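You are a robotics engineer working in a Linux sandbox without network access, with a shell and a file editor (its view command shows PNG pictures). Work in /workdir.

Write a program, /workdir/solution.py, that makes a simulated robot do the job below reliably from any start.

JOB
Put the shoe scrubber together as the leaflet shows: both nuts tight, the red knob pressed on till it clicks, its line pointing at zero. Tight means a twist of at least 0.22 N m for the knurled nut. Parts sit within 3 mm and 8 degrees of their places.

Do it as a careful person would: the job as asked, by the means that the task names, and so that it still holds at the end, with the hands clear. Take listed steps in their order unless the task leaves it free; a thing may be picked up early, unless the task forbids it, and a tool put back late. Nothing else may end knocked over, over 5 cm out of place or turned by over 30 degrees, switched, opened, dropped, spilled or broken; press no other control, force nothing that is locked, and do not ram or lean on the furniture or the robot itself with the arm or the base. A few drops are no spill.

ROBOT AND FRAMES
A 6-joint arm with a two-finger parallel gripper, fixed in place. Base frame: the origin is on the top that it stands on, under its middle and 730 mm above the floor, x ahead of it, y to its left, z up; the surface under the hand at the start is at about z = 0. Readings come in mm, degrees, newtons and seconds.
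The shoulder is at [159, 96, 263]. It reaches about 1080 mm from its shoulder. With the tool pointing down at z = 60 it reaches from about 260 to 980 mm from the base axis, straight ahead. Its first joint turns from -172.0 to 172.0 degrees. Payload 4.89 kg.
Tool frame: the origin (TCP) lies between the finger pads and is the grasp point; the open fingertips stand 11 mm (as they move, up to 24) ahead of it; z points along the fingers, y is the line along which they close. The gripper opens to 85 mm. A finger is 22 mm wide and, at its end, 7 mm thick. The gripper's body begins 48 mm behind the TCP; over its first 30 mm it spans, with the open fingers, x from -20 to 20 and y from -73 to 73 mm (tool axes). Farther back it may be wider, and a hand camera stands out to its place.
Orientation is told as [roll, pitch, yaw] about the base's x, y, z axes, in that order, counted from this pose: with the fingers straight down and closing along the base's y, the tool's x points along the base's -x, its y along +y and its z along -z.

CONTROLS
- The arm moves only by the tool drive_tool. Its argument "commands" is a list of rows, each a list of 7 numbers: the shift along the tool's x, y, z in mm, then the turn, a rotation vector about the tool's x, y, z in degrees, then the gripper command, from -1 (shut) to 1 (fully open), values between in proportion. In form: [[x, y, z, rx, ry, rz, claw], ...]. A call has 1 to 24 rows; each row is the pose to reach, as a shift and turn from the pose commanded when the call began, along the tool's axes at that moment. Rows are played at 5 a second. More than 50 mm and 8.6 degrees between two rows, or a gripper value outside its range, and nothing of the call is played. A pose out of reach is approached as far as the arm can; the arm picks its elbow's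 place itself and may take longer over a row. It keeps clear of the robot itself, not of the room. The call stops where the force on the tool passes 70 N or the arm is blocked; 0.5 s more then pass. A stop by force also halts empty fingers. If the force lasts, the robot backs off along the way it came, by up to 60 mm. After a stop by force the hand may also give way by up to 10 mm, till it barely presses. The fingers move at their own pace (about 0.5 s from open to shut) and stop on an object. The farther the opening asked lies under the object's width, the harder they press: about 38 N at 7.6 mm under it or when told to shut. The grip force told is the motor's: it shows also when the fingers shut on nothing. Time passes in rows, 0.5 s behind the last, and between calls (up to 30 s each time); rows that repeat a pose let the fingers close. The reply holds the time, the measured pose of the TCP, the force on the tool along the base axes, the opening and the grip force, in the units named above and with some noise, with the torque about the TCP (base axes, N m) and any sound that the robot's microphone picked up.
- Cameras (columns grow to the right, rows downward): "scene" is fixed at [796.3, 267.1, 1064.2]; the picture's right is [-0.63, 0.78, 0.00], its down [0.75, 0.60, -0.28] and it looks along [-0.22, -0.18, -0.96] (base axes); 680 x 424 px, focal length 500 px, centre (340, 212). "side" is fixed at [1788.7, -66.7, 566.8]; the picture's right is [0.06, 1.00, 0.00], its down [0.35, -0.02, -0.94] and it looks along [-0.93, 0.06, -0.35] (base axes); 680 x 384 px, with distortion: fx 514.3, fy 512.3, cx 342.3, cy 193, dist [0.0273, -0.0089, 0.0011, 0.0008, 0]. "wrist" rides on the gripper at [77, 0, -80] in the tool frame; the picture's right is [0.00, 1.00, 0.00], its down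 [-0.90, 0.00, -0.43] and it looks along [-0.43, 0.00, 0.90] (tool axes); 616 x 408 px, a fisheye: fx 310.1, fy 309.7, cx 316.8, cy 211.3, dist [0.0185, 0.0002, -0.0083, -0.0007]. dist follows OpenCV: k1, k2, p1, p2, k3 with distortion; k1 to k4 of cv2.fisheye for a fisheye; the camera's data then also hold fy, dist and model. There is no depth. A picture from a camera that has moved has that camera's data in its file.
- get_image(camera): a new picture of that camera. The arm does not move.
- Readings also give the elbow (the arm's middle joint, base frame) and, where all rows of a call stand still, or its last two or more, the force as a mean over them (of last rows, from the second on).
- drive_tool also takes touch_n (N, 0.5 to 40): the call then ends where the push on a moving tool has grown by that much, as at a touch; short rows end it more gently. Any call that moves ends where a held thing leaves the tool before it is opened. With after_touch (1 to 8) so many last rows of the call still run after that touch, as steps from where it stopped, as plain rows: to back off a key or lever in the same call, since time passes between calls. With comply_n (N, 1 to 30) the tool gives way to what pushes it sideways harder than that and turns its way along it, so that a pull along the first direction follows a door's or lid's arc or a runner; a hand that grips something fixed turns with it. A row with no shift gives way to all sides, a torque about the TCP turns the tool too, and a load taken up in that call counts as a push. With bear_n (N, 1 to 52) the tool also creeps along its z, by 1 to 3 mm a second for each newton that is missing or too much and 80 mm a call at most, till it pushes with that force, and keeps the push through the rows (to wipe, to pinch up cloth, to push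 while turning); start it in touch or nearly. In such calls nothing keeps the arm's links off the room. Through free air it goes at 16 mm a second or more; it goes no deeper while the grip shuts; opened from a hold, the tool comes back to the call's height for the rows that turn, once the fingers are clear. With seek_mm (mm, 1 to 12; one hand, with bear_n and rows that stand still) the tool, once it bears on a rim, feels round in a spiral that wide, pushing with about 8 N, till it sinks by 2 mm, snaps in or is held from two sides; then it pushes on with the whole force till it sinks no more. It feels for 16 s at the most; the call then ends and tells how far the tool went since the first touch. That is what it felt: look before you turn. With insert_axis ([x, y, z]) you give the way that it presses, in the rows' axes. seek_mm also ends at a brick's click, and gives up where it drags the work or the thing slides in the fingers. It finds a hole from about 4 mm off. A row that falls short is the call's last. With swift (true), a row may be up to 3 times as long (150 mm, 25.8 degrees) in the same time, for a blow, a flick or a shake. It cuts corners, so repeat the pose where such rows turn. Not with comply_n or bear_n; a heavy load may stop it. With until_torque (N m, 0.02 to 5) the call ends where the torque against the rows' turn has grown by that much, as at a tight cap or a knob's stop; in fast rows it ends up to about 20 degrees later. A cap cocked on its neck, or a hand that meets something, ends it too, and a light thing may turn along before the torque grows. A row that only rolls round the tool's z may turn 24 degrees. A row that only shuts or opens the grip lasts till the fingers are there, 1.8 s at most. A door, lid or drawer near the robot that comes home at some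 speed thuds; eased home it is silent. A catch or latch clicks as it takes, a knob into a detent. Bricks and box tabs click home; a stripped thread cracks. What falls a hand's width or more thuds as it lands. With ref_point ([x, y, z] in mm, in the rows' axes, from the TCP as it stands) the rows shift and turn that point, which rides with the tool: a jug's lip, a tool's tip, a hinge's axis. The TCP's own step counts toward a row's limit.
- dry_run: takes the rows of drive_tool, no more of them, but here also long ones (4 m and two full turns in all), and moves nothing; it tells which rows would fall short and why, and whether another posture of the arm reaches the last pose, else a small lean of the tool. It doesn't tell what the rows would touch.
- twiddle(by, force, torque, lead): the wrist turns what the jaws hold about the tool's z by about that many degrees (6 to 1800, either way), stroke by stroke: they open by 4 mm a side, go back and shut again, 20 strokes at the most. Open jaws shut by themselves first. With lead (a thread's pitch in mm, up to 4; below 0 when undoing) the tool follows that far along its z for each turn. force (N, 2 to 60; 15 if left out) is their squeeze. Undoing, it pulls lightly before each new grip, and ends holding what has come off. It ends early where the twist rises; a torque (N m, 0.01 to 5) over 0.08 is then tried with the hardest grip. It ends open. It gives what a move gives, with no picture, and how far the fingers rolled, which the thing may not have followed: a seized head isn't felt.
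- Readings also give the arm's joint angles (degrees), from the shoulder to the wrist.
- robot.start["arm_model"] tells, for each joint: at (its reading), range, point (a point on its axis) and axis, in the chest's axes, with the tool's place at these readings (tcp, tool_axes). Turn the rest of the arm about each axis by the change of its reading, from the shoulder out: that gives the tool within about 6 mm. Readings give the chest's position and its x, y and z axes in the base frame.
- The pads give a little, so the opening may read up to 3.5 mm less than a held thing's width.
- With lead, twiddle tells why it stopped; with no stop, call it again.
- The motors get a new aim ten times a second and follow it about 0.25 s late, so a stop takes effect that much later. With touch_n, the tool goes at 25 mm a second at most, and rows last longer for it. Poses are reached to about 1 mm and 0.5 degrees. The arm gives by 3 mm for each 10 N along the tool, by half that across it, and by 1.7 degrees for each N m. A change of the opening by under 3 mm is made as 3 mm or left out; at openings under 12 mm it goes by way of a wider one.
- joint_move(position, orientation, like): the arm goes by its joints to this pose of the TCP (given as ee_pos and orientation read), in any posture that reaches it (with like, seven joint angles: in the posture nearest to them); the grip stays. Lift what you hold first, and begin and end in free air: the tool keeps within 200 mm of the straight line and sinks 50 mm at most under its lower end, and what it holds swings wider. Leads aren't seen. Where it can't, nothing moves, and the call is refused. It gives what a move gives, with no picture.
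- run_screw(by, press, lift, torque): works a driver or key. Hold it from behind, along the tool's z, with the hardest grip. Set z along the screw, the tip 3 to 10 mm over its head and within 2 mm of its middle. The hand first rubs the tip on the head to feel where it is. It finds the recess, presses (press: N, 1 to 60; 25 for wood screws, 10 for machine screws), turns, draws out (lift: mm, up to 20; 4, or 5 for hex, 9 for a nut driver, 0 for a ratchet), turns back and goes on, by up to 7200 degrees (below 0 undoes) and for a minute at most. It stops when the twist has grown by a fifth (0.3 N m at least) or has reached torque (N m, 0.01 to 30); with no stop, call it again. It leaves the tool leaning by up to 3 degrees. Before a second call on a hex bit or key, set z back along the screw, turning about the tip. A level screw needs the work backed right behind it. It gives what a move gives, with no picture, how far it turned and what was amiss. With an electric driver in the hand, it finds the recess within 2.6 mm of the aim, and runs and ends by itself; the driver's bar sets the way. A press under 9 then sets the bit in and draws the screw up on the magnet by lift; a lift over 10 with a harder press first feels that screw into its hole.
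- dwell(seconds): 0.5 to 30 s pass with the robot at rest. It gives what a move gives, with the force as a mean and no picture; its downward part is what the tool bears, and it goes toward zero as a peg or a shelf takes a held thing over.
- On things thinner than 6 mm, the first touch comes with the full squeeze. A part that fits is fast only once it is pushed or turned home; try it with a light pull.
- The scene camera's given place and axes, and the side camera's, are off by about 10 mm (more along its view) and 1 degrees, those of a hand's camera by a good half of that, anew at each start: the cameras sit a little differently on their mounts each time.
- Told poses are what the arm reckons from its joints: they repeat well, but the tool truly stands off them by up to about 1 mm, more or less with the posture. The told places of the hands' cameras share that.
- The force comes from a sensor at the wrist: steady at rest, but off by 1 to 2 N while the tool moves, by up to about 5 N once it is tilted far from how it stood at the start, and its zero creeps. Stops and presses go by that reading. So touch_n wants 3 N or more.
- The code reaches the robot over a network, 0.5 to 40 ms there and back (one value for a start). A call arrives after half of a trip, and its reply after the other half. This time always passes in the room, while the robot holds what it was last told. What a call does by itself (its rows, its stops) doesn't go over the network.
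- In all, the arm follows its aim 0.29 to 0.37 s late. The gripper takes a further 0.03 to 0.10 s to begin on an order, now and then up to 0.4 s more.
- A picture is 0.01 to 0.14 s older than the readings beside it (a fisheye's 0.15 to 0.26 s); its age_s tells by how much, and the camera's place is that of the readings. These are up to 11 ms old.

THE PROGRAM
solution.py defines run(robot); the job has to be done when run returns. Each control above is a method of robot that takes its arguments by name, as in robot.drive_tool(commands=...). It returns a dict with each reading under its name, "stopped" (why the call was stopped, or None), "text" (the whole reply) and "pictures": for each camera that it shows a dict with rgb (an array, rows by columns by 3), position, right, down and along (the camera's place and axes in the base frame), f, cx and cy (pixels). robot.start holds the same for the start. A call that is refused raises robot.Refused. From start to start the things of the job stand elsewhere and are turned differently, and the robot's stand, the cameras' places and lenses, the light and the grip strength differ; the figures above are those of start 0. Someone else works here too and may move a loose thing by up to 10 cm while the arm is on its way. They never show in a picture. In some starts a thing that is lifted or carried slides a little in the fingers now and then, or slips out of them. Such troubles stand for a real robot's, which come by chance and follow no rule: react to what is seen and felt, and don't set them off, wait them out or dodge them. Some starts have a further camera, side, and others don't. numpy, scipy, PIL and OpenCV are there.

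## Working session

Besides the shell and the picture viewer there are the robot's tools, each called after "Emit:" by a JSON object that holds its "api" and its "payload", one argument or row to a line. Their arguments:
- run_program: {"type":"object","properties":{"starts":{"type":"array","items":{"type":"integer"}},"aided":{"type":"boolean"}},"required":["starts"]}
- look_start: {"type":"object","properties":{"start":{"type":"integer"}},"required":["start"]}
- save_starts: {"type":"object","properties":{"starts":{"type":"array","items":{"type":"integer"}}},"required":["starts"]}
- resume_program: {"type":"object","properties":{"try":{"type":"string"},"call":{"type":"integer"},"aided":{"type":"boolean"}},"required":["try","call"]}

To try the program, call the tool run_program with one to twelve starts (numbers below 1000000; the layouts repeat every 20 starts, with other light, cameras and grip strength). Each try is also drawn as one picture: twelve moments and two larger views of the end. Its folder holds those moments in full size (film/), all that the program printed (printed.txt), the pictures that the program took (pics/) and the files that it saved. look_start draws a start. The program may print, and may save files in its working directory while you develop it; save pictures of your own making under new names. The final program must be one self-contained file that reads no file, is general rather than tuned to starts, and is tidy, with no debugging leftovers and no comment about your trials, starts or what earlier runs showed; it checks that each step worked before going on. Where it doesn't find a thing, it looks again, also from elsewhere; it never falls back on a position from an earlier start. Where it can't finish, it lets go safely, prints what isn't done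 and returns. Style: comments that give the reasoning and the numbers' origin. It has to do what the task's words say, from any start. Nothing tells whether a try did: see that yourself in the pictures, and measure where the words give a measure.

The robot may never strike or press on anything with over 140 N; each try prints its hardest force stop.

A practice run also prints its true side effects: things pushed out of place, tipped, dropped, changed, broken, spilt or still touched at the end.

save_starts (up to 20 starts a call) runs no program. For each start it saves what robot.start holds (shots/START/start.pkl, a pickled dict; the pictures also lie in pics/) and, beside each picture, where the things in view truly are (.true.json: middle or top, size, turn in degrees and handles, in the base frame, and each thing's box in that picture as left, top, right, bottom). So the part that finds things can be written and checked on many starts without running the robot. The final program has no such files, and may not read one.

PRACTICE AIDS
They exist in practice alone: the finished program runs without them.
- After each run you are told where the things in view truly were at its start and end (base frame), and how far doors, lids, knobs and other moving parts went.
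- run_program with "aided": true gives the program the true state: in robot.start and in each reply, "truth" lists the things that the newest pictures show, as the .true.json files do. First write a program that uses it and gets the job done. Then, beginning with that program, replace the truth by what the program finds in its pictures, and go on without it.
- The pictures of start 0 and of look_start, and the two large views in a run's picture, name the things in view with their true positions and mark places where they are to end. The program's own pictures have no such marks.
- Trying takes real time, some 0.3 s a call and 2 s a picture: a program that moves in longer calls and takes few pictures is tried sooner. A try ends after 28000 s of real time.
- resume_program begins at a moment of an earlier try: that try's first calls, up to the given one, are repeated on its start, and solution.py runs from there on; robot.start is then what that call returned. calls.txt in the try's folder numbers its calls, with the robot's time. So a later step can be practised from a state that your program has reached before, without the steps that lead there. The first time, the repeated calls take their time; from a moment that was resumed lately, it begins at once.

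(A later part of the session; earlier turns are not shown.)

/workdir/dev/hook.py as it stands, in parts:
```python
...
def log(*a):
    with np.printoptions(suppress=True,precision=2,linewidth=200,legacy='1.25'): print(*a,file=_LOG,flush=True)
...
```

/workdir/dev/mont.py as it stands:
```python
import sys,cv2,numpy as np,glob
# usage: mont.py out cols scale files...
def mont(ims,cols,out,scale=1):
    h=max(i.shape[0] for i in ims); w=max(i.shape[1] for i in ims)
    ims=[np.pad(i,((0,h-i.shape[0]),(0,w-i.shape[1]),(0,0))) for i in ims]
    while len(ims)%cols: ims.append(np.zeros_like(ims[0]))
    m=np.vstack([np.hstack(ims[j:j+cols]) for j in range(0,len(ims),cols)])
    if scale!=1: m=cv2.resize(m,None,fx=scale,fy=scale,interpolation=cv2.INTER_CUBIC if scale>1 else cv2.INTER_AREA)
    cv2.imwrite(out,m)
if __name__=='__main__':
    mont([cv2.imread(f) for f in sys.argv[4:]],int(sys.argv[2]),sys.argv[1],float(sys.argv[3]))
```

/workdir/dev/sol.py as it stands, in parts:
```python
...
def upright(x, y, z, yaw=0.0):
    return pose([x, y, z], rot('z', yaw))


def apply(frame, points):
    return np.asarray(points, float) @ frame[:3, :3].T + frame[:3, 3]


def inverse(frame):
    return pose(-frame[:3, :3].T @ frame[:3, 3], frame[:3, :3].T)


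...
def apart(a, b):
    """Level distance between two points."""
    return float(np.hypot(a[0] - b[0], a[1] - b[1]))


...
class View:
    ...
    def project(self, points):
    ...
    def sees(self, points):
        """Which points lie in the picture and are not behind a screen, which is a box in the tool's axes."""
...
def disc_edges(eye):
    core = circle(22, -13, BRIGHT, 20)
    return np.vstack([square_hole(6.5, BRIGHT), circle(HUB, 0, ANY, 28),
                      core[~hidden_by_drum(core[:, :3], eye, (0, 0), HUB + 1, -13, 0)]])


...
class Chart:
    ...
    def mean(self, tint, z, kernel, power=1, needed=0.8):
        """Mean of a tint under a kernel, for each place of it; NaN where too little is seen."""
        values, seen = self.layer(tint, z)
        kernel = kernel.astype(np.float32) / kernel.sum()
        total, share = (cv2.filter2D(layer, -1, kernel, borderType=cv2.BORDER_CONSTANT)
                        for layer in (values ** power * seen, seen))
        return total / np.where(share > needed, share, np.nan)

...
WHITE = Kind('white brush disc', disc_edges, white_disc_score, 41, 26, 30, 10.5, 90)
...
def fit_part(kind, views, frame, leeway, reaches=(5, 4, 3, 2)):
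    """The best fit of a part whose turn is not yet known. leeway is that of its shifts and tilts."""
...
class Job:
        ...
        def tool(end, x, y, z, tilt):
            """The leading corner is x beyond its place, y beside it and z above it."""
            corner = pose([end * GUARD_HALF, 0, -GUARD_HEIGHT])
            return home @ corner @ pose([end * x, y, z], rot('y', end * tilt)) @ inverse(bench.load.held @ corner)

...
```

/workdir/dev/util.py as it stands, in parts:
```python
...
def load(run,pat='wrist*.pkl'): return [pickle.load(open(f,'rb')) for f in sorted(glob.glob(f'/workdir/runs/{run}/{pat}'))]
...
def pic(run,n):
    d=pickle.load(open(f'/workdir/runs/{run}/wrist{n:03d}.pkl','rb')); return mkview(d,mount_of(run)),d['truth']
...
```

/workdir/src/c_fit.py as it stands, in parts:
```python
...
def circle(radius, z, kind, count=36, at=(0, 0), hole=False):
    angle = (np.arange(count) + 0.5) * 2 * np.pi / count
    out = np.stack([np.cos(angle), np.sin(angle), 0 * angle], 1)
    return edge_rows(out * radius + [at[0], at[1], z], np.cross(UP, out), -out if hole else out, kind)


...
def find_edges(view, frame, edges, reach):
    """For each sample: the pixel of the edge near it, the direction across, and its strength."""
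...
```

```bash
cd /workdir; grep -n "TROUBLE\|^measure\|^grip \|seen white\|^seated" runs/036_start179/log.txt | tail -90 | cut -c1-200
```

```text
122:measure [470.35 248.32  17.67] 29.7 0.72 tilted 1.3 0.74 newest 0.62 ERR [-0.6  0.3 -0.3] yaw -0 tilt 0
152:seated seal collar [ 0.09  0.08 -0.97 -0.  ] 0.75 48 ERR [ 0.3  0.2 -0.9] yaw -3 tilt 0
160:  seen white brush disc 0.86 [ 926.69 -199.05] fit [ 926.53 -200.45   28.19] 0.4 ERR [-1.5 -1.5 -1.8] yaw -1 tilt 0
164:grip blue brush disc 2 300 0 10
168:measure [ 854.58 -270.05   26.61] -33.3 0.72 tilted 4.3 0.68 newest 0.68 ERR [-0.4 -0.  -3.4] yaw 1 tilt 0
170:grip blue brush disc 2 330 0 10
174:measure [ 855.   -269.46   28.53] -33.3 0.65 tilted 0.4 0.64 newest 0.61 ERR [ 0.   0.5 -1.5] yaw 1 tilt 0
205:seated blue brush disc [-0.12 -0.2  -0.08 -0.  ] 0.49 37 ERR [-1.1 -0.1 -0.1] yaw -1 tilt 0
210:seated blue brush disc [ 0.03 -0.19 -0.38 -0.  ] 0.53 36 ERR [-0.9  0.1 -0.4] yaw -1 tilt 0
218:  seen white brush disc 0.83 [335.34 141.  ] fit [335.78 137.97  28.06] 0.28 ERR [-2.2 -1.  -1.9] yaw 2 tilt 0
222:grip blue brush disc 4 0 0 10
226:measure [262.54 214.09  28.51] 30.2 0.71 tilted 1.6 0.72 newest 0.65 ERR [-0.5  0.1 -1.5] yaw 0 tilt 0
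228:grip blue brush disc 2 0 0 10
231:measure [262.38 214.23  29.22] 29.5 0.68 tilted 1.7 0.69 newest 0.65 ERR [-0.6  0.2 -0.8] yaw -1 tilt 0
262:seated blue brush disc [-0.2  -0.1  -0.27 -0.  ] 0.56 36 ERR [-0.2  0.3 -0.3] yaw 0 tilt 0
269:  seen white brush disc 0.69 [ 928.13 -197.31] fit [ 928.7  -199.54   29.46] 0.39 ERR [ 0.7 -0.5 -0.5] yaw 0 tilt 0
273:grip yellow brush disc 2 330 0 10
277:measure [ 780.21 -192.94   29.3 ] -41.0 0.53 tilted 4.8 0.56 newest 0.65 ERR [-0.8  1.1 -0.7] yaw -0 tilt 0
279:grip yellow brush disc 2 300 0 10
283:measure [ 780.91 -193.29   29.04] -40.5 0.64 tilted 1.6 0.66 newest 0.63 ERR [-0.1  0.7 -1. ] yaw 1 tilt 0
311:seated yellow brush disc [-0.13 -0.25  0.54 -0.  ] 0.44 36 ERR [-1.1 -0.1  0.6] yaw 0 tilt 0
316:seated yellow brush disc [-0.08  0.09  0.67  0.  ] 0.44 36 ERR [-0.4  0.3  0.7] yaw 0 tilt 0
321:seated yellow brush disc [ 0.38 -0.31  0.23  0.  ] 0.47 36 ERR [-0.6 -0.4  0.2] yaw 0 tilt 0
335:  seen white brush disc 0.78 [ 926.4  -198.24] fit [ 926.62 -200.78   28.55] 0.37 ERR [-1.4 -1.8 -1.5] yaw -3 tilt 0
339:grip yellow brush disc 1 345 0 10
343:measure [ 853.29 -121.99   30.52] 36.0 0.48 tilted 2.0 0.51 newest 0.62 ERR [-0.7  1.   0.5] yaw -0 tilt 0
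345:grip yellow brush disc 1 345 0 10
348:measure [ 853.28 -122.07   30.97] 36.2 0.63 tilted 0.4 0.62 newest 0.68 ERR [-0.7  0.9  1. ] yaw 0 tilt 0
399:seated yellow brush disc [-0.1   0.07  0.38  0.  ] 0.53 36 ERR [-0.9  0.5  0.4] yaw -1 tilt 0
405:  seen white brush disc 0.87 [ 927.41 -197.76] fit [ 927.05 -200.84   26.72] 0.35 ERR [-1.  -1.8 -3.3] yaw -3 tilt 0
430:  seen white brush disc 0.96 [336.45 139.94] fit [338.46 137.73  29.55] 0.39 ERR [ 0.5 -1.3 -0.4] yaw 1 tilt 0
468:  seen white brush disc 0.91 [337.41 139.74] fit [338.03 136.99  29.  ] 0.36 ERR [ 0. -2. -1.] yaw 1 tilt 0
476:  seen white brush disc 0.98 [336.07 138.39] fit [336.87 140.51  29.72] 0.48 ERR [-1.1  1.5 -0.3] yaw 0 tilt 0
483:grip white brush disc 2 15 0 10
487:measure [337.03 139.34  31.62] -25.3 0.47 tilted 2.1 0.48 newest 0.46 ERR [-1.   0.3  1.6] yaw -0 tilt 0
489:grip white brush disc 2 15 0 10
492:measure [336.53 139.21  32.09] -25.5 0.45 tilted 0.9 0.47 newest 0.48 ERR [-1.5  0.2  2.1] yaw -0 tilt 0
552:seated white brush disc [-0.02 -0.15 -0.57 -0.  ] 0.14 36 ERR [-0.5  0.  -0.5] yaw -1 tilt 0
557:seated white brush disc [-0.2  -0.03  0.52  0.  ] 0.16 38 ERR [-0.7  0.1  0.6] yaw -1 tilt 0
562:seated white brush disc [0.07 0.04 0.79 0.  ] 0.14 36 ERR [-0.4 -0.1  0.7] yaw -1 tilt 0
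575:  seen white brush disc 0.88 [ 927.33 -198.07] fit [ 927.31 -200.77   27.14] 0.38 ERR [-0.7 -1.8 -2.9] yaw -1 tilt 0
658:  seen white brush disc 0.36 [ 926.18 -199.42] fit [ 926.37 -201.29   28.82] 0.36 ERR [-1.6 -2.3 -1.2] yaw -1 tilt 0
717:  seen white brush disc 0.89 [ 927.33 -198.58] fit [ 926.85 -200.63   27.54] 0.42 ERR [-1.1 -1.6 -2.5] yaw -1 tilt 0
720:grip white brush disc 1 345 0 10
724:measure [ 928.87 -199.58   26.53] 21.7 0.36 tilted 3.1 0.38 newest 0.4 ERR [ 0.9 -0.6 -3.5] yaw -0 tilt 0
725:TROUBLE the white brush disc is not where it was
730:  seen white brush disc 0.83 [ 926.85 -198.13] fit [ 926.69 -200.53   28.79] 0.38 ERR [-1.3 -1.5 -1.2] yaw 0 tilt 0
818:  seen white brush disc 0.55 [ 926.18 -196.92] fit [ 925.99 -200.95   29.28] 0.38 ERR [-2.  -1.9 -0.7] yaw 3 tilt 0
861:  seen white brush disc 0.9 [ 927.33 -198.58] fit [ 926.67 -200.67   28.21] 0.44 ERR [-1.3 -1.7 -1.8] yaw 1 tilt 0
864:grip white brush disc 1 345 0 10
868:measure [ 927.92 -199.92   26.48] 22.5 0.44 tilted 8.4 0.44 newest 0.31 ERR [-0.1 -0.9 -3.5] yaw 1 tilt 0
869:TROUBLE the white brush disc is not where it was
874:  seen white brush disc 0.78 [ 926.67 -198.17] fit [ 926.8  -200.39   30.02] 0.38 ERR [-1.2 -1.4  0. ] yaw -1 tilt 0
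963:  seen white brush disc 0.44 [ 926.18 -199.42] fit [ 925.7  -200.92   30.02] 0.4 ERR [-2.3 -1.9  0. ] yaw 1 tilt 0
1007:  seen white brush disc 0.93 [ 927.33 -198.58] fit [ 926.98 -200.47   27.99] 0.4 ERR [-1.  -1.5 -2. ] yaw 0 tilt 0
1013:  seen white brush disc 0.74 [ 927.84 -198.07] fit [ 926.84 -200.47   28.96] 0.35 ERR [-1.2 -1.5 -1. ] yaw -0 tilt 0
1018:grip white brush disc 1 345 0 10
1022:measure [ 927.74 -199.9    26.09] 21.5 0.45 tilted 8.0 0.45 newest 0.4 ERR [-0.3 -0.9 -3.9] yaw -0 tilt 0
1024:grip white brush disc 1 345 0 10
1027:measure [ 926.66 -198.19   31.62] 21.0 0.45 tilted 1.1 0.47 newest 0.52 ERR [-1.3  0.8  1.6] yaw -1 tilt 0
1028:TROUBLE the white brush disc is not where it was
1035:  seen white brush disc 0.89 [ 927.33 -198.07] fit [ 926.55 -200.14   29.95] 0.38 ERR [-1.5 -1.1 -0. ] yaw 0 tilt 0
1127:  seen white brush disc 0.57 [ 926.18 -196.92] fit [ 925.97 -200.63   29.22] 0.37 ERR [-2.  -1.6 -0.8] yaw 1 tilt 0
1171:  seen white brush disc 0.9 [ 927.33 -198.58] fit [ 926.19 -200.96   29.81] 0.42 ERR [-1.8 -2.  -0.2] yaw -1 tilt 0
1177:  seen white brush disc 0.72 [ 927.84 -198.07] fit [ 927.13 -200.3    28.53] 0.4 ERR [-0.9 -1.3 -1.5] yaw -1 tilt 0
1182:grip white brush disc 79 345 0 10
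1186:measure [ 928.97 -199.08   27.72] 21.5 0.4 tilted 1.5 0.42 newest 0.39 ERR [ 1.  -0.1 -2.3] yaw -1 tilt 0
1187:TROUBLE the white brush disc is not where it was
1192:  seen white brush disc 0.85 [ 927.13 -197.8 ] fit [ 926.77 -200.33   28.57] 0.4 ERR [-1.2 -1.3 -1.4] yaw 0 tilt 0
1278:  seen white brush disc 0.73 [ 926.18 -199.42] fit [ 926.84 -200.63   28.54] 0.4 ERR [-1.2 -1.6 -1.5] yaw -1 tilt 0
1319:  seen white brush disc 0.94 [ 927.33 -198.58] fit [ 927.39 -200.37   27.12] 0.4 ERR [-0.6 -1.4 -2.9] yaw 1 tilt 0
1325:  seen white brush disc 0.75 [ 927.84 -198.07] fit [ 926.47 -200.07   29.63] 0.38 ERR [-1.5 -1.1 -0.4] yaw -2 tilt 0
1330:grip white brush disc 1 345 0 10
1334:measure [ 927.79 -199.93   26.01] 22.7 0.47 tilted 10.7 0.47 newest 0.36 ERR [-0.2 -0.9 -4. ] yaw 1 tilt 0
1335:TROUBLE the white brush disc is not where it was
1429:  seen white brush disc 0.58 [ 926.18 -199.42] fit [ 926.33 -200.66   29.62] 0.4 ERR [-1.7 -1.7 -0.4] yaw 1 tilt 0
1483:  seen white brush disc 0.91 [ 927.33 -196.08] fit [ 927.12 -200.38   27.26] 0.42 ERR [-0.9 -1.4 -2.7] yaw 0 tilt 0
1489:  seen white brush disc 0.77 [ 925.34 -198.07] fit [ 926.7  -200.35   30.04] 0.37 ERR [-1.3 -1.4  0. ] yaw 2 tilt 0
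1495:grip white brush disc 1 345 0 10
1499:measure [ 927.69 -199.99   26.29] 22.0 0.45 tilted 8.5 0.45 newest 0.35 ERR [-0.3 -1.  -3.7] yaw 0 tilt 0
1500:TROUBLE the white brush disc is not where it was
1592:  seen white brush disc 0.55 [ 926.18 -199.42] fit [ 925.87 -200.68   29.83] 0.36 ERR [-2.1 -1.7 -0.2] yaw -0 tilt 0
1650:  seen white brush disc 0.84 [ 924.83 -198.58] fit [ 926.18 -200.62   28.67] 0.41 ERR [-1.8 -1.6 -1.3] yaw -0 tilt 0
1656:  seen white brush disc 0.73 [ 925.34 -198.07] fit [ 927.15 -200.67   27.68] 0.33 ERR [-0.9 -1.7 -2.3] yaw -1 tilt 0
1661:grip white brush disc 1 345 0 10
1665:measure [ 929.02 -199.36   27.67] 22.5 0.39 tilted 3.0 0.4 newest 0.39 ERR [ 1.  -0.4 -2.3] yaw 0 tilt 0
1666:TROUBLE the white brush disc is not where it was
1759:  seen white brush disc 0.45 [ 926.18 -199.42] fit [ 926.28 -201.27   28.7 ] 0.33 ERR [-1.7 -2.3 -1.3] yaw 0 tilt 0
1815:  seen white brush disc 0.88 [ 927.33 -198.58] fit [ 926.84 -200.41   27.57] 0.39 ERR [-1.2 -1.4 -2.4] yaw 1 tilt 0
1822:  seen white brush disc 0.81 [ 925.34 -198.07] fit [ 926.64 -200.34   29.07] 0.37 ERR [-1.4 -1.3 -0.9] yaw 0 tilt 0
```

View /workdir/runs/036_start179/film.png

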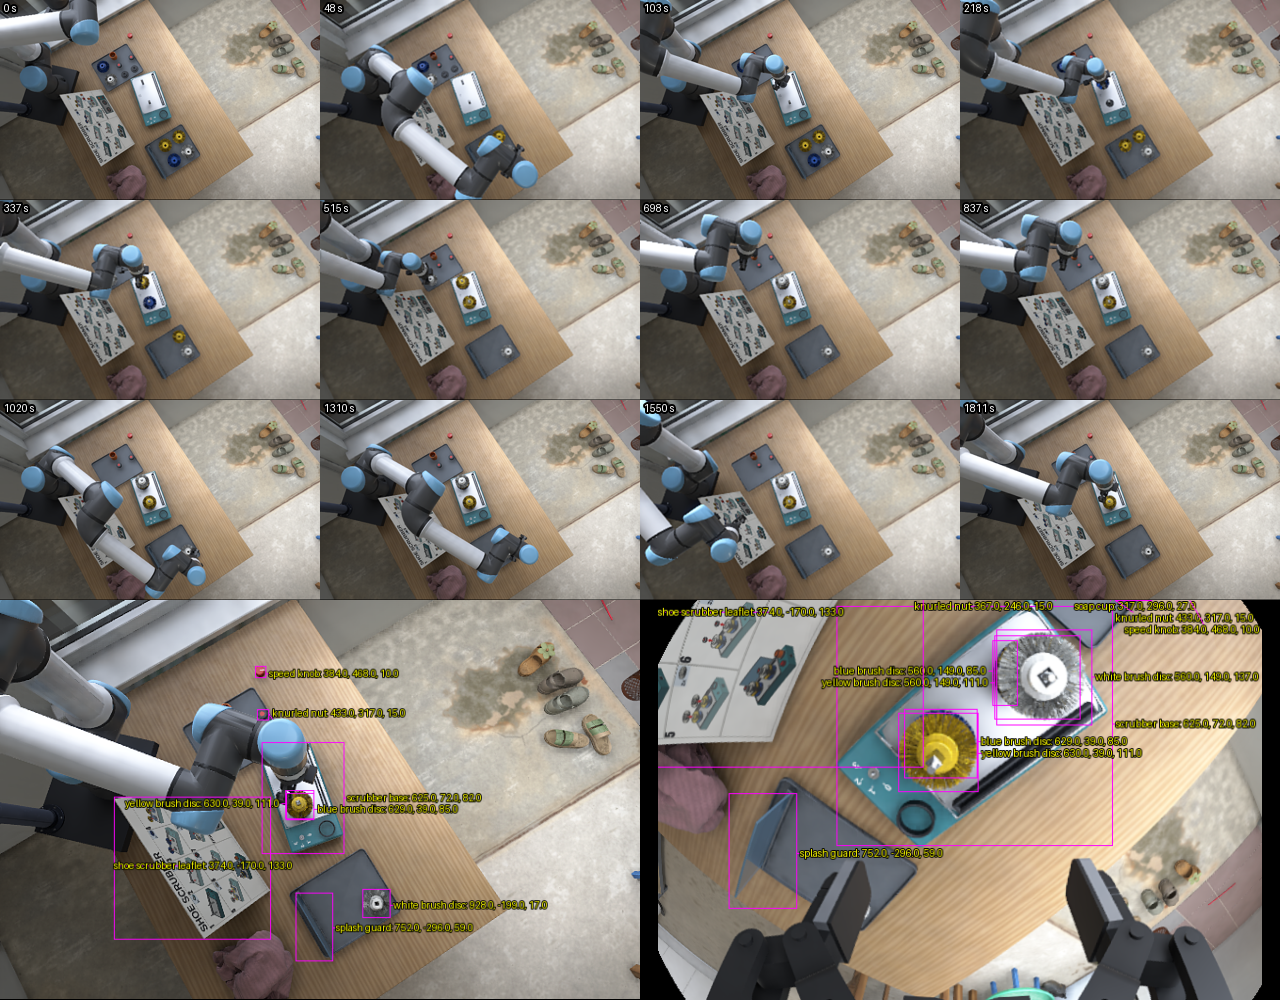

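```bash
cd /workdir; cat dev/util.py; sed -n 480,566p runs/036_start179/log.txt | grep -v "drive\|dry" | cut -c1-180; sed -n 1008,1028p runs/036_start179/log.txt | cut -c1-150; grep "^mount" runs/036_start179/log.txt
```

```text
import sys; sys.path.insert(0,'/workdir/dev')
from sol import *
import pickle,glob,json,time
from mont import mont
np.set_printoptions(suppress=True,linewidth=200,precision=2,legacy='1.25')
def load(run,pat='wrist*.pkl'): return [pickle.load(open(f,'rb')) for f in sorted(glob.glob(f'/workdir/runs/{run}/{pat}'))]
def mkview(d,he=np.zeros(6)): return View(d['pic'],pose(d['p'],d['R']) if d['pic'].get('model')=='fisheye' else None,d.get('w') or d.get('r',{}).get('width',85),he)
def draw(view,frame,model,s=2,crop=None,found=True,im=None):
    im=cv2.resize(view.rgb[...,::-1],None,fx=s,fy=s,interpolation=cv2.INTER_CUBIC) if im is None else im
    e=model(apply(inverse(frame),view.eye)); P=apply(frame,e[:,:3]); ok=view.sees(P); uv=view.project(P)
    for p,o in zip(uv,ok): cv2.circle(im,tuple(int(round(v*16)) for v in (p+.5)*s-.5),16,(0,255,0) if o else (0,0,255),-1,cv2.LINE_AA,4)
    if crop:
        c=((view.project(frame[:3,3])+.5)*s).astype(int); im=np.pad(im,((crop,crop),(crop,crop),(0,0))); c=np.clip(c,0,[im.shape[1]-2*crop,im.shape[0]-2*crop])
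        im=im[c[1]:c[1]+2*crop,c[0]:c[0]+2*crop].copy()
    return im
def shot(s):
    st=pickle.load(open(f'/workdir/shots/{s}/start.pkl','rb')); out={}
    for cam,p in st['pictures'].items():
        T=json.load(open(f'/workdir/shots/{s}/pics/000_{cam}.true.json')); T=T if isinstance(T,list) else T['things']
        tool=pose(st['ee_pos'],rot('xyz',st['orientation'])@FINGERS_DOWN) if cam=='wrist' else None
        out[cam]=(View(p,tool),T)
    return out
def true_frame(t): return upright(*t['centre'][:2],0 if t['name']=='scrubber base' else t['foot_top_z'][1],t['yaw'])
def mount_of(run):
    for l in open(f'/workdir/runs/{run}/log.txt'):
        if l.startswith('mount'): m=np.array(l[l.index('[')+1:l.index(']')].split(),float)
    return m
def pic(run,n):
    d=pickle.load(open(f'/workdir/runs/{run}/wrist{n:03d}.pkl','rb')); return mkview(d,mount_of(run)),d['truth']
KINDS=(COLLAR,BLUE,YELLOW,WHITE,NUT,KNOB,CUP,GUARD)
def events(run,tag):
    last=None;kind=None
    for l in open(f'/workdir/runs/{run}/log.txt'):
        if 'PIC wrist' in l: last=int(l.split('wrist')[1])
        if l.startswith('grip '): kind=[k for k in KINDS if k.name in l][0]
        if l.startswith(tag): yield kind,last,l
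def truth_of(kind,v,T):
    t=min([t for t in T if t['name']==kind.name],key=lambda t:apart(t['centre'],v.tool[:3,3]))
    return upright(*t['centre'][:2],t['centre'][2]+kind.height/2,t['yaw']),t
  seen guard 0.46 fit [358.37 131.76 114.  ] 0.04 ERR [-393.6  427.8    0. ] yaw 72 tilt 0
  seen guard 0.46 fit [601.31 153.29 115.08] 0.23 ERR [-150.7  449.3    1.1] yaw -12 tilt 0
grip white brush disc 2 15 0 10
  #292 PIC wrist092
measure [337.03 139.34  31.62] -25.3 0.47 tilted 2.1 0.48 newest 0.46 ERR [-1.   0.3  1.6] yaw -0 tilt 0
grip white brush disc 2 15 0 10
  #295 PIC wrist093
measure [336.53 139.21  32.09] -25.5 0.45 tilted 0.9 0.47 newest 0.48 ERR [-1.5  0.2  2.1] yaw -0 tilt 0
  #298 PIC wrist094
gripped [-1.29 -0.24 -0.   -0.   -0.    1.5 ] 0.69 ERR [-2.7  0.5  2.1] yaw 1 tilt 0
  #300 PIC wrist095
held [ 0.48  0.05  0.2  -0.13 -0.07  0.  ] 0.88 0.88 ERR [-2.   0.3  2. ] yaw 1 tilt 1
  #302 PIC wrist096
held [-0.85 -0.35  0.23  0.49  0.24  0.  ] 0.48 0.48 ERR [-2.3  2.   2.2] yaw 1 tilt 0
follow_base [-0.08 -0.43 -0.03 -0.16] 0.9 21
  #304 PIC wrist097
held [-0.6  -0.5   1.11 -0.45  0.7   0.  ] 0.56 0.56 ERR [-2.7  2.7  3.7] yaw 1 tilt 0
follow_base [-0.21 -0.39 -0.04 -0.09] 1.0 22
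feed [0. 0. 0.] [ -0.85   0.44 173.24  -0.1 ] True
feed [-1.27  0.66  0.  ] [ -1.3    0.78 172.71  -0.1 ] True
feed [0.03 0.66 0.  ] [ -0.71   0.35 172.63   0.  ] True
feed [-1.08  0.2   0.  ] [ -1.     0.41 172.23   0.1 ] True
feed [0.22 0.2  0.  ] [ -0.43   0.31 171.83  -0.1 ] True
feed [-0.75  0.37  0.  ] [ -0.52   0.44 171.91   0.1 ] True
feed [0.55 0.37 0.  ] [ -0.5    0.26 171.64  -0.2 ] True
feed [-2.05  0.37  0.  ] [ -1.08   0.49 171.4   -0.1 ] True
feed [-0.75  1.67  0.  ] [ -0.69   0.87 171.33  -0.  ] True
feed [-0.75 -0.93  0.  ] [ -1.83  -0.27 163.82  -0.3 ] True
lower 163.66652970920083 True
lower 163.56164557900416 True
lower 163.46334074186606 True
  #334 PIC wrist098
follow_base [ 0.21 -0.4   0.02 -0.18] 0.92 106
seated white brush disc [-0.02 -0.15 -0.57 -0.  ] 0.14 36 ERR [-0.5  0.  -0.5] yaw -1 tilt 0
  #337 PIC wrist099
follow_base [-0.02  0.02 -0.04  0.16] 0.87 110
seated white brush disc [-0.2  -0.03  0.52  0.  ] 0.16 38 ERR [-0.7  0.1  0.6] yaw -1 tilt 0
  #340 PIC wrist100
follow_base [ 0.03  0.14 -0.08  0.04] 0.8 147
seated white brush disc [0.07 0.04 0.79 0.  ] 0.14 36 ERR [-0.4 -0.1  0.7] yaw -1 tilt 0
  seen guard 0.72 fit [ 751.88 -295.93  113.  ] 0.76 ERR [-0.1  0.1 -1. ] yaw 0 tilt 0
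  #557 drive 11  t 1007.1 [894.1, -167.0, 330.8] [0.3, 0.2, -17.7] F [-1.17, -0.59, -0.5] Tz -0.03 w 85.0 0.0 j -20.5 57.1 -2.8  
  #558 PIC wrist200
  #559 drive 9  t 1009.6 [906.1, -92.3, 329.8] [-0.1, 0.0, -17.7] F [-1.12, -0.51, -0.27] Tz 0.01 w 85.0 0.0 j -15.3 56.9 2.5  
  #560 PIC wrist201
  seen white brush disc 0.74 [ 927.84 -198.07] fit [ 926.84 -200.47   28.96] 0.35 ERR [-1.2 -1.5 -1. ] yaw -0 tilt 0
  seen guard 0.93 fit [ 813.06 -266.38  114.57] 0.16 ERR [61.1 29.6  0.6] yaw -39 tilt 0
  seen guard 0.61 fit [ 797.82 -324.64  114.03] 0.01 ERR [ 45.8 -28.6   0. ] yaw -48 tilt 0
  seen guard 0.51 fit [ 792.74 -190.35  114.05] 0.03 ERR [ 40.7 105.7   0. ] yaw -56 tilt 0
  #561 dry every row is in reach
grip white brush disc 1 345 0 10
  #562 dry every row is in reach
  #563 drive 12  t 1014.5 [940.5, -151.6, 151.4] [0.1, -0.3, -15.4] F [-0.82, -0.54, 0.07] Tz 0.0 w 85.0 0.1 j -18.4 67.1 -3.1  
  #564 PIC wrist202
measure [ 927.74 -199.9    26.09] 21.5 0.45 tilted 8.0 0.45 newest 0.4 ERR [-0.3 -0.9 -3.9] yaw -0 tilt 0
  #565 dry every row is in reach
grip white brush disc 1 345 0 10
  #566 drive 11  t 1017.9 [925.7, -206.1, 71.9] [7.9, 0.2, -14.8] F [-0.52, -0.94, 0.03] Tz -0.01 w 52.1 0.1 j -24.2 70.1 -9.4  
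  #567 PIC wrist203
measure [ 926.66 -198.19   31.62] 21.0 0.45 tilted 1.1 0.47 newest 0.52 ERR [-1.3  0.8  1.6] yaw -1 tilt 0
TROUBLE the white brush disc is not where it was
mount [ 2.01  0.01 -6.79 -0.58 -0.36  0.59] 1112 base [625.21  72.14  -0.37] -57.82349784379283 0.7274247491638796
```

```bash
cd /workdir/dev; cat mont.py; cat > w1.py <<'E'
from util import *
run='036_start179'
ims=[]
for n in (92,93,94,96,97,98,99,100,200,201,202,203):
    v,T=pic(run,n)
    ts=[t for t in T if t['name']==WHITE.name]
    t=min(ts,key=lambda t:apart(t['centre'],v.tool[:3,3]))
    F=upright(*t['centre'][:2],t['centre'][2]+13,t['yaw'])
    c=v.project(F[:3,3]); r=int(np.linalg.norm(v.project(apply(F,[50,0,0]))-c))+4
    im=np.pad(v.rgb[...,::-1],((r,r),(r,r),(0,0)))[int(c[1]):int(c[1])+2*r,int(c[0]):int(c[0])+2*r]
    im=cv2.resize(im,(320,320),interpolation=cv2.INTER_CUBIC); cv2.putText(im,str(n),(4,16),0,.5,(0,0,255),1); ims.append(im)
cv2.imwrite('../tmp/w.png',np.vstack([np.hstack(ims[i:i+4]) for i in (0,4,8)]))
E
python3 w1.py
```

```text
import sys,cv2,numpy as np,glob
# usage: mont.py out cols scale files...
def mont(ims,cols,out,scale=1):
    h=max(i.shape[0] for i in ims); w=max(i.shape[1] for i in ims)
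    ims=[np.pad(i,((0,h-i.shape[0]),(0,w-i.shape[1]),(0,0))) for i in ims]
    while len(ims)%cols: ims.append(np.zeros_like(ims[0]))
    m=np.vstack([np.hstack(ims[j:j+cols]) for j in range(0,len(ims),cols)])
    if scale!=1: m=cv2.resize(m,None,fx=scale,fy=scale,interpolation=cv2.INTER_CUBIC if scale>1 else cv2.INTER_AREA)
    cv2.imwrite(out,m)
if __name__=='__main__':
    mont([cv2.imread(f) for f in sys.argv[4:]],int(sys.argv[2]),sys.argv[1],float(sys.argv[3]))
```

View /workdir/tmp/w.png

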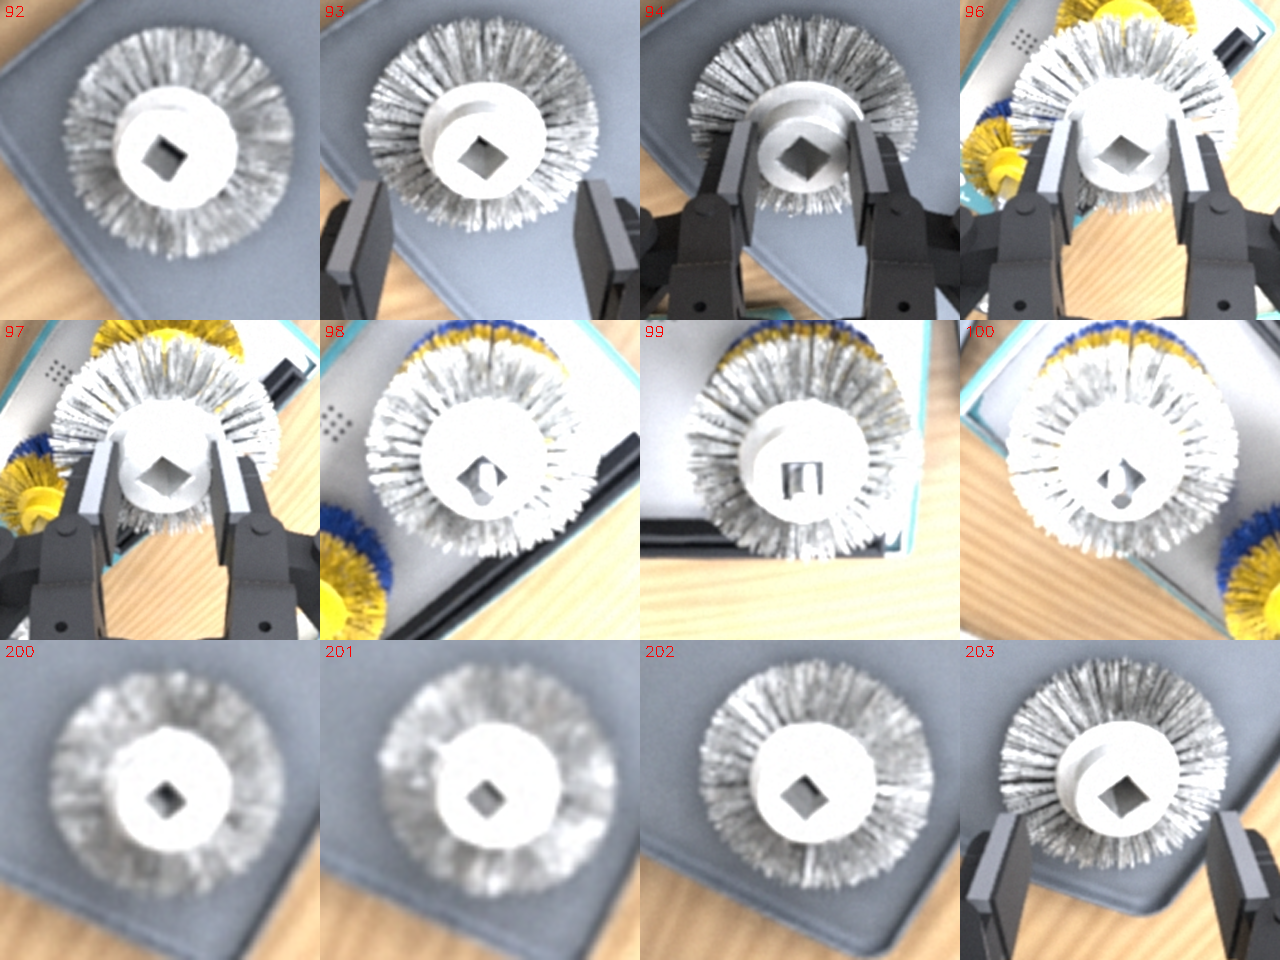

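```bash
cd /workdir/dev; cat > expo.py <<'E'
from util import *
import os,re
rows=[]
for s in sorted(map(int,os.listdir('/workdir/shots'))):
    st=pickle.load(open(f'/workdir/shots/{s}/start.pkl','rb')); im=st['pictures']['wrist']['rgb'].astype(np.float32)
    fing=np.concatenate([im[365:400,100:190].reshape(-1,3),im[365:400,430:520].reshape(-1,3)])
    mid=im[20:300,80:540]
    g=mid.mean(2); hp=g-cv2.GaussianBlur(g,(0,0),1.0)
    noise=np.median(np.abs(hp))*1.48
    gf=cv2.GaussianBlur(im.mean(2),(0,0),.6)[255:330,130:200]; gx=np.abs(np.diff(gf,axis=1)); sharp=np.percentile(gx,99.3)/(np.percentile(gf,90)-np.percentile(gf,10)+1)
    f=np.median(fing,0)
    rows.append((s,s%20,f.mean(),np.median(g),(mid.min(2)>248).mean(),noise,sharp,np.log(f[0]/f[1]),np.log(f[1]/f[2])))
R=np.array(rows); np.save('../tmp/expo.npy',R)
names='finger median sat noise sharp u v'.split()
for k,n in enumerate(names,2):
    o=R[np.argsort(R[:,k])]
    print(n,'pct',np.percentile(R[:,k],[0,10,50,90,100]),'low',o[:7,0].astype(int),'high',o[-7:,0].astype(int),'179:',R[R[:,0]==179,k])
E
python3 expo.py; cd ../runs; for d in 02[0-9]_* 036_*; do [ -f $d/log.txt ] && python3 - $d <<'E'
import sys,re,numpy as np
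d=sys.argv[1]; kind=None; m=[];h=[];se=[]
for l in open(d+'/log.txt'):
    if l.startswith('grip '): kind='white' in l
    if kind and l.startswith('measure'):
        x=re.search(r'\] \S+ (\S+) tilted.*newest (\S+)',l); m.append(float(x[1]))
    if kind and l.startswith('held'): h.append(float(re.search(r'\] (\S+) ',l)[1]))
    if l.startswith('seated white'): se.append(float(re.search(r'\] (\S+) ',l)[1]))
if m and (np.median(m)<0.6 or min(h+[1])<0.6): print(d,'measure',m[:6],'held',min(h+[1]),'seated',se[:6])
E
done; ls | wc -l; du -sh /workdir/runs; df -h /workdir | tail -1
```

```text
finger pct [28.33 32.93 42.67 55.93 74.67] low [280 204 270   0 285 257  39] high [256 201 271  36 291 226   3] 179: [66.]
median pct [ 66.33  94.13 117.   148.47 197.  ] low [251  11   6 211 206  22 239] high [ 15 224 247 295 209 201 179] 179: [197.]
sat pct [0.   0.   0.   0.04 0.14] low [ 0  3  6  7 13 14 11] high [  5 263 273  28   4 264 179] 179: [0.14]
noise pct [0.84 1.18 1.65 2.21 2.97] low [ 11   6 206 239 218 290  26] high [292 270 205 285 216 225   1] 179: [1.68]
sharp pct [0.18 0.26 0.35 0.45 0.68] low [  7  38 229 260  34  20  22] high [261 257  19 201  23 285 292] 179: [0.36]
u pct [-0.12 -0.02  0.03  0.09  0.17] low [  7 241  34 213  30 252 226] high [232 246 202   0  12  25 224] 179: [-0.02]
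v pct [-0.11 -0.06  0.    0.05  0.18] low [213  30 227   7 231 297 283] high [263   0   4 202  20 261 228] 179: [-0.06]
020_start130 measure [0.83, 0.87, 0.86, 0.79] held 0.5 seated [0.76, 0.79]
023_start132 measure [0.91, 0.86, 0.9, 0.79] held 0.59 seated [0.82, 0.92]
025_start172 measure [0.83, 0.82, 0.83, 0.82] held 0.55 seated [0.61, 0.58]
036_start179 measure [0.47, 0.45, 0.36, 0.44, 0.45, 0.45] held 0.48 seated [0.14, 0.16, 0.14]
69
7.5G	/workdir/runs
/dev/vda        252G  9.6G   72G  12% /
```

```bash
cd /workdir/dev; cat > w2.py <<'E'
from util import *
run='036_start179'
ims=[]
for n in (92,93,94,97,200,201,202,203):
    v,T=pic(run,n)
    t=min([t for t in T if t['name']==WHITE.name],key=lambda t:apart(t['centre'],v.tool[:3,3]))
    F=upright(*t['centre'][:2],t['centre'][2]+13,t['yaw'])
    fit=fit_part(WHITE,[v],F,[3,3,.01,.01,.01])
    F=fit.frame
    e=disc_edges(apply(inverse(F),v.eye)); e=e[v.sees(apply(F,e[:,:3]))]
    uv,ac,st=find_edges(v,F,e,3); p=v.project(apply(F,e[:,:3])); off=((uv-p)*ac).sum(1)
    r=np.hypot(e[:,0],e[:,1])
    print(n,round(fit.share,2),'px/mm',round(np.linalg.norm(v.project(apply(F,[1,0,0]))-v.project(F[:3,3])),1),'hub px',v.rgb[tuple(v.project(apply(F,[11,0,0])).astype(int)[::-1])])
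    for name,g in (('hole',r<10),('hub',(r>10)&(r<18)),('core',r>18)):
        print('   ',name,' '.join('%.1f'%o if s>.025 else '--' for o,s in zip(off[g],st[g])))
    s=8; im=cv2.resize(v.rgb[...,::-1],None,fx=s,fy=s,interpolation=cv2.INTER_CUBIC)
    for q in p: cv2.circle(im,tuple(int(x) for x in (q+.5)*s),3,(0,0,255),-1)
    c=((v.project(F[:3,3])+.5)*s).astype(int); R=int(np.linalg.norm(v.project(apply(F,[30,0,0]))-v.project(F[:3,3]))*s)
    ims.append(cv2.resize(np.pad(im,((R,R),(R,R),(0,0)))[c[1]:c[1]+2*R,c[0]:c[0]+2*R],(320,320),interpolation=cv2.INTER_AREA))
cv2.imwrite('../tmp/w.png',np.vstack([np.hstack(ims[i:i+4]) for i in (0,4)]))
print(v.rgb[int(c[1]/8)-22:int(c[1]/8)-18,int(c[0]/8)+10:int(c[0]/8)+18].reshape(4,-1))
E
python3 w2.py
```

```text
92 0.41 px/mm 1.3 hub px [254 255 254]
    hole 0.1 -0.1 -0.2 -0.0 0.1 0.3 0.2 0.4 2.1 2.1 1.7 1.7 1.6 1.7 2.0 2.3 1.5 1.4 1.7 1.8 2.1 2.1 2.2 2.0 -0.2 0.1 0.1 0.1 0.3 0.1 0.0 -0.1
    hub -- 3.1 2.2 -- 2.5 1.6 0.8 0.7 0.4 1.6 1.2 1.2 1.0 0.8 1.4 1.9 2.2 -- -- -- -- -- -- -- -- -- -- --
    core 0.4 0.6 0.3 0.1 -0.1 -0.7 -0.8 -1.2 -0.4 0.4 0.3 0.4 0.9 1.0 1.1 1.7 1.9 1.6 0.7
93 0.4 px/mm 1.8 hub px [255 255 255]
    hole 1.3 1.1 1.2 1.4 1.5 1.3 1.3 1.4 0.4 0.4 0.4 0.5 0.3 0.0 0.0 -0.0 2.3 2.4 2.4 2.2 2.2 2.1 2.3 2.0 0.0 -0.1 -0.2 -0.2 -0.1 0.0 0.3 0.4
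    hub -- -- -- -- -- -- 3.2 2.8 2.6 2.6 2.1 -- 1.9 1.2 1.1 1.8 0.8 0.8 1.2 1.8 1.4 -- 2.8 -- -- -- -- --
    core 1.2 1.4 0.5 0.6 0.3 0.3 0.5 0.6 0.5 0.2 0.5 0.8 0.4 0.8 1.2
94 0.75 px/mm 2.1 hub px [204 207 211]
    hole -0.9 -0.9 -0.8 -0.9 -0.7 -0.7 -0.9 0.4 -1.1 -0.5 -1.1 -1.2 -0.3 -0.1 -0.1 -0.2 0.1 0.6 0.4 -0.4 -1.3 -0.7 -0.6 1.0 -0.2 -0.1 -0.2 0.1 -0.1 -0.2 -0.2 -0.5
    hub -1.9 -1.6 -1.0 -0.4 3.1 -0.1 0.3 0.1 -0.0 0.1 0.3 0.7 0.8 0.6 0.4 0.2 0.2 -1.0 2.6 -1.3
    core 0.4 0.0 -0.0 -0.6 -0.4 -- 0.2
97 0.49 px/mm 2.1 hub px [253 253 255]
    hole 0.0 0.3 0.3 0.3 0.4 0.4 0.5 0.7 -0.4 -0.1 0.2 0.9 1.1 0.9 0.9 1.1 1.2 1.1 1.4 1.7 1.7 1.5 1.1 1.1 -0.1 -0.3 -0.0 0.1 0.0 0.1 0.3 0.3
    hub -- -- -- -- -- -- -- -- -1.4 -0.7 -0.6 1.4 1.0 1.2 1.2 1.3 1.3 0.5 -0.3 3.2 --
    core 1.6 -- 0.3 -0.4 -0.2 -0.0 --
200 0.34 px/mm 0.7 hub px [254 254 253]
    hole 2.0 1.8 1.7 1.7 1.8 1.8 1.7 1.7 0.3 0.2 -0.0 -0.0 0.0 0.1 0.1 0.2 2.7 2.8 2.5 2.5 2.4 2.4 2.4 2.2 0.1 -0.0 -0.1 -0.0 -0.0 0.1 0.1 0.1
    hub -- -- -- -- -- -- -- -- -- 1.8 2.0 1.5 1.1 1.1 1.1 1.1 1.1 1.2 1.7 1.8 2.3 -- -- -- -- -- -- --
    core 1.6 1.7 2.0 0.9 0.5 1.0 0.4 0.1 -2.0 -1.8 -1.0 -0.6 -0.4 -0.1 0.4 0.0 0.2 0.6 1.2 1.2
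201 0.42 px/mm 0.7 hub px [255 255 255]
    hole 2.2 2.2 2.0 2.0 2.0 2.1 2.1 2.3 0.1 0.0 -0.0 -0.1 -0.1 -0.0 0.1 0.2 2.0 1.9 1.8 1.7 1.7 1.7 1.8 1.8 0.1 0.0 0.0 -0.0 -0.1 -0.0 -0.0 -0.0
    hub -- -- -- -- -- -- -- -- 2.6 2.0 1.7 1.5 1.1 0.9 0.7 0.4 0.3 0.6 0.7 1.5 2.6 3.2 -- -- -- -- -- --
    core 2.4 2.2 2.2 1.5 1.0 1.1 0.8 -0.8 -0.2 0.1 -0.4 -0.6 -0.2 -0.4 0.3 0.2 0.8 1.4 2.2
202 0.4 px/mm 1.3 hub px [253 254 254]
    hole 1.5 1.3 1.6 1.8 1.7 1.8 1.8 1.8 0.3 0.1 0.1 0.1 -0.2 -0.3 -0.1 -0.0 2.5 2.4 2.4 2.2 2.1 2.0 1.8 1.6 -0.3 -0.2 -0.0 -0.0 0.0 0.0 -0.1 0.1
    hub -- -- -- -- -- -- -- -- 2.5 1.9 2.7 1.6 1.1 0.7 0.5 0.2 0.5 0.4 0.4 1.1 1.6 -- -- -- -- -- -- --
    core 2.4 1.7 1.6 1.2 1.2 0.7 0.0 0.2 -0.9 -0.1 -1.2 -0.6 -0.0 0.4 0.7 1.1 1.9
203 0.44 px/mm 2.0 hub px [255 255 255]
    hole 1.8 2.0 2.2 2.2 2.0 1.9 2.0 1.9 -0.1 -0.0 -0.3 -0.2 0.1 -0.0 0.0 -0.0 2.7 2.6 2.1 1.9 1.9 1.9 1.9 1.8 -0.5 -0.4 -0.2 -0.1 0.0 0.1 0.2 0.0
    hub -- -- -- -- -- -- -- -- 3.0 1.9 1.8 1.1 0.9 1.7 0.6 0.4 0.1 0.3 0.3 0.5 0.7 0.7 0.8 -- 1.7 -- -- --
    core 2.1 1.5 1.3 1.0 0.8 0.5 0.2 -0.4 -0.3 0.3 0.4 -- 0.7 0.9 1.0
[[255 255 255 255 255 255 254 254 253 254 253 253 252 252 252 255 255 255 254 255 253 255 255 255]
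 [255 255 255 255 255 255 254 254 253 255 254 255 254 254 254 255 255 255 253 253 253 254 252 253]
 [255 255 255 255 255 255 255 255 255 255 255 255 255 255 255 255 255 255 255 255 255 255 254 254]
 [255 255 255 255 255 254 255 255 255 255 255 255 255 254 253 255 255 255 255 255 255 255 255 255]]
```

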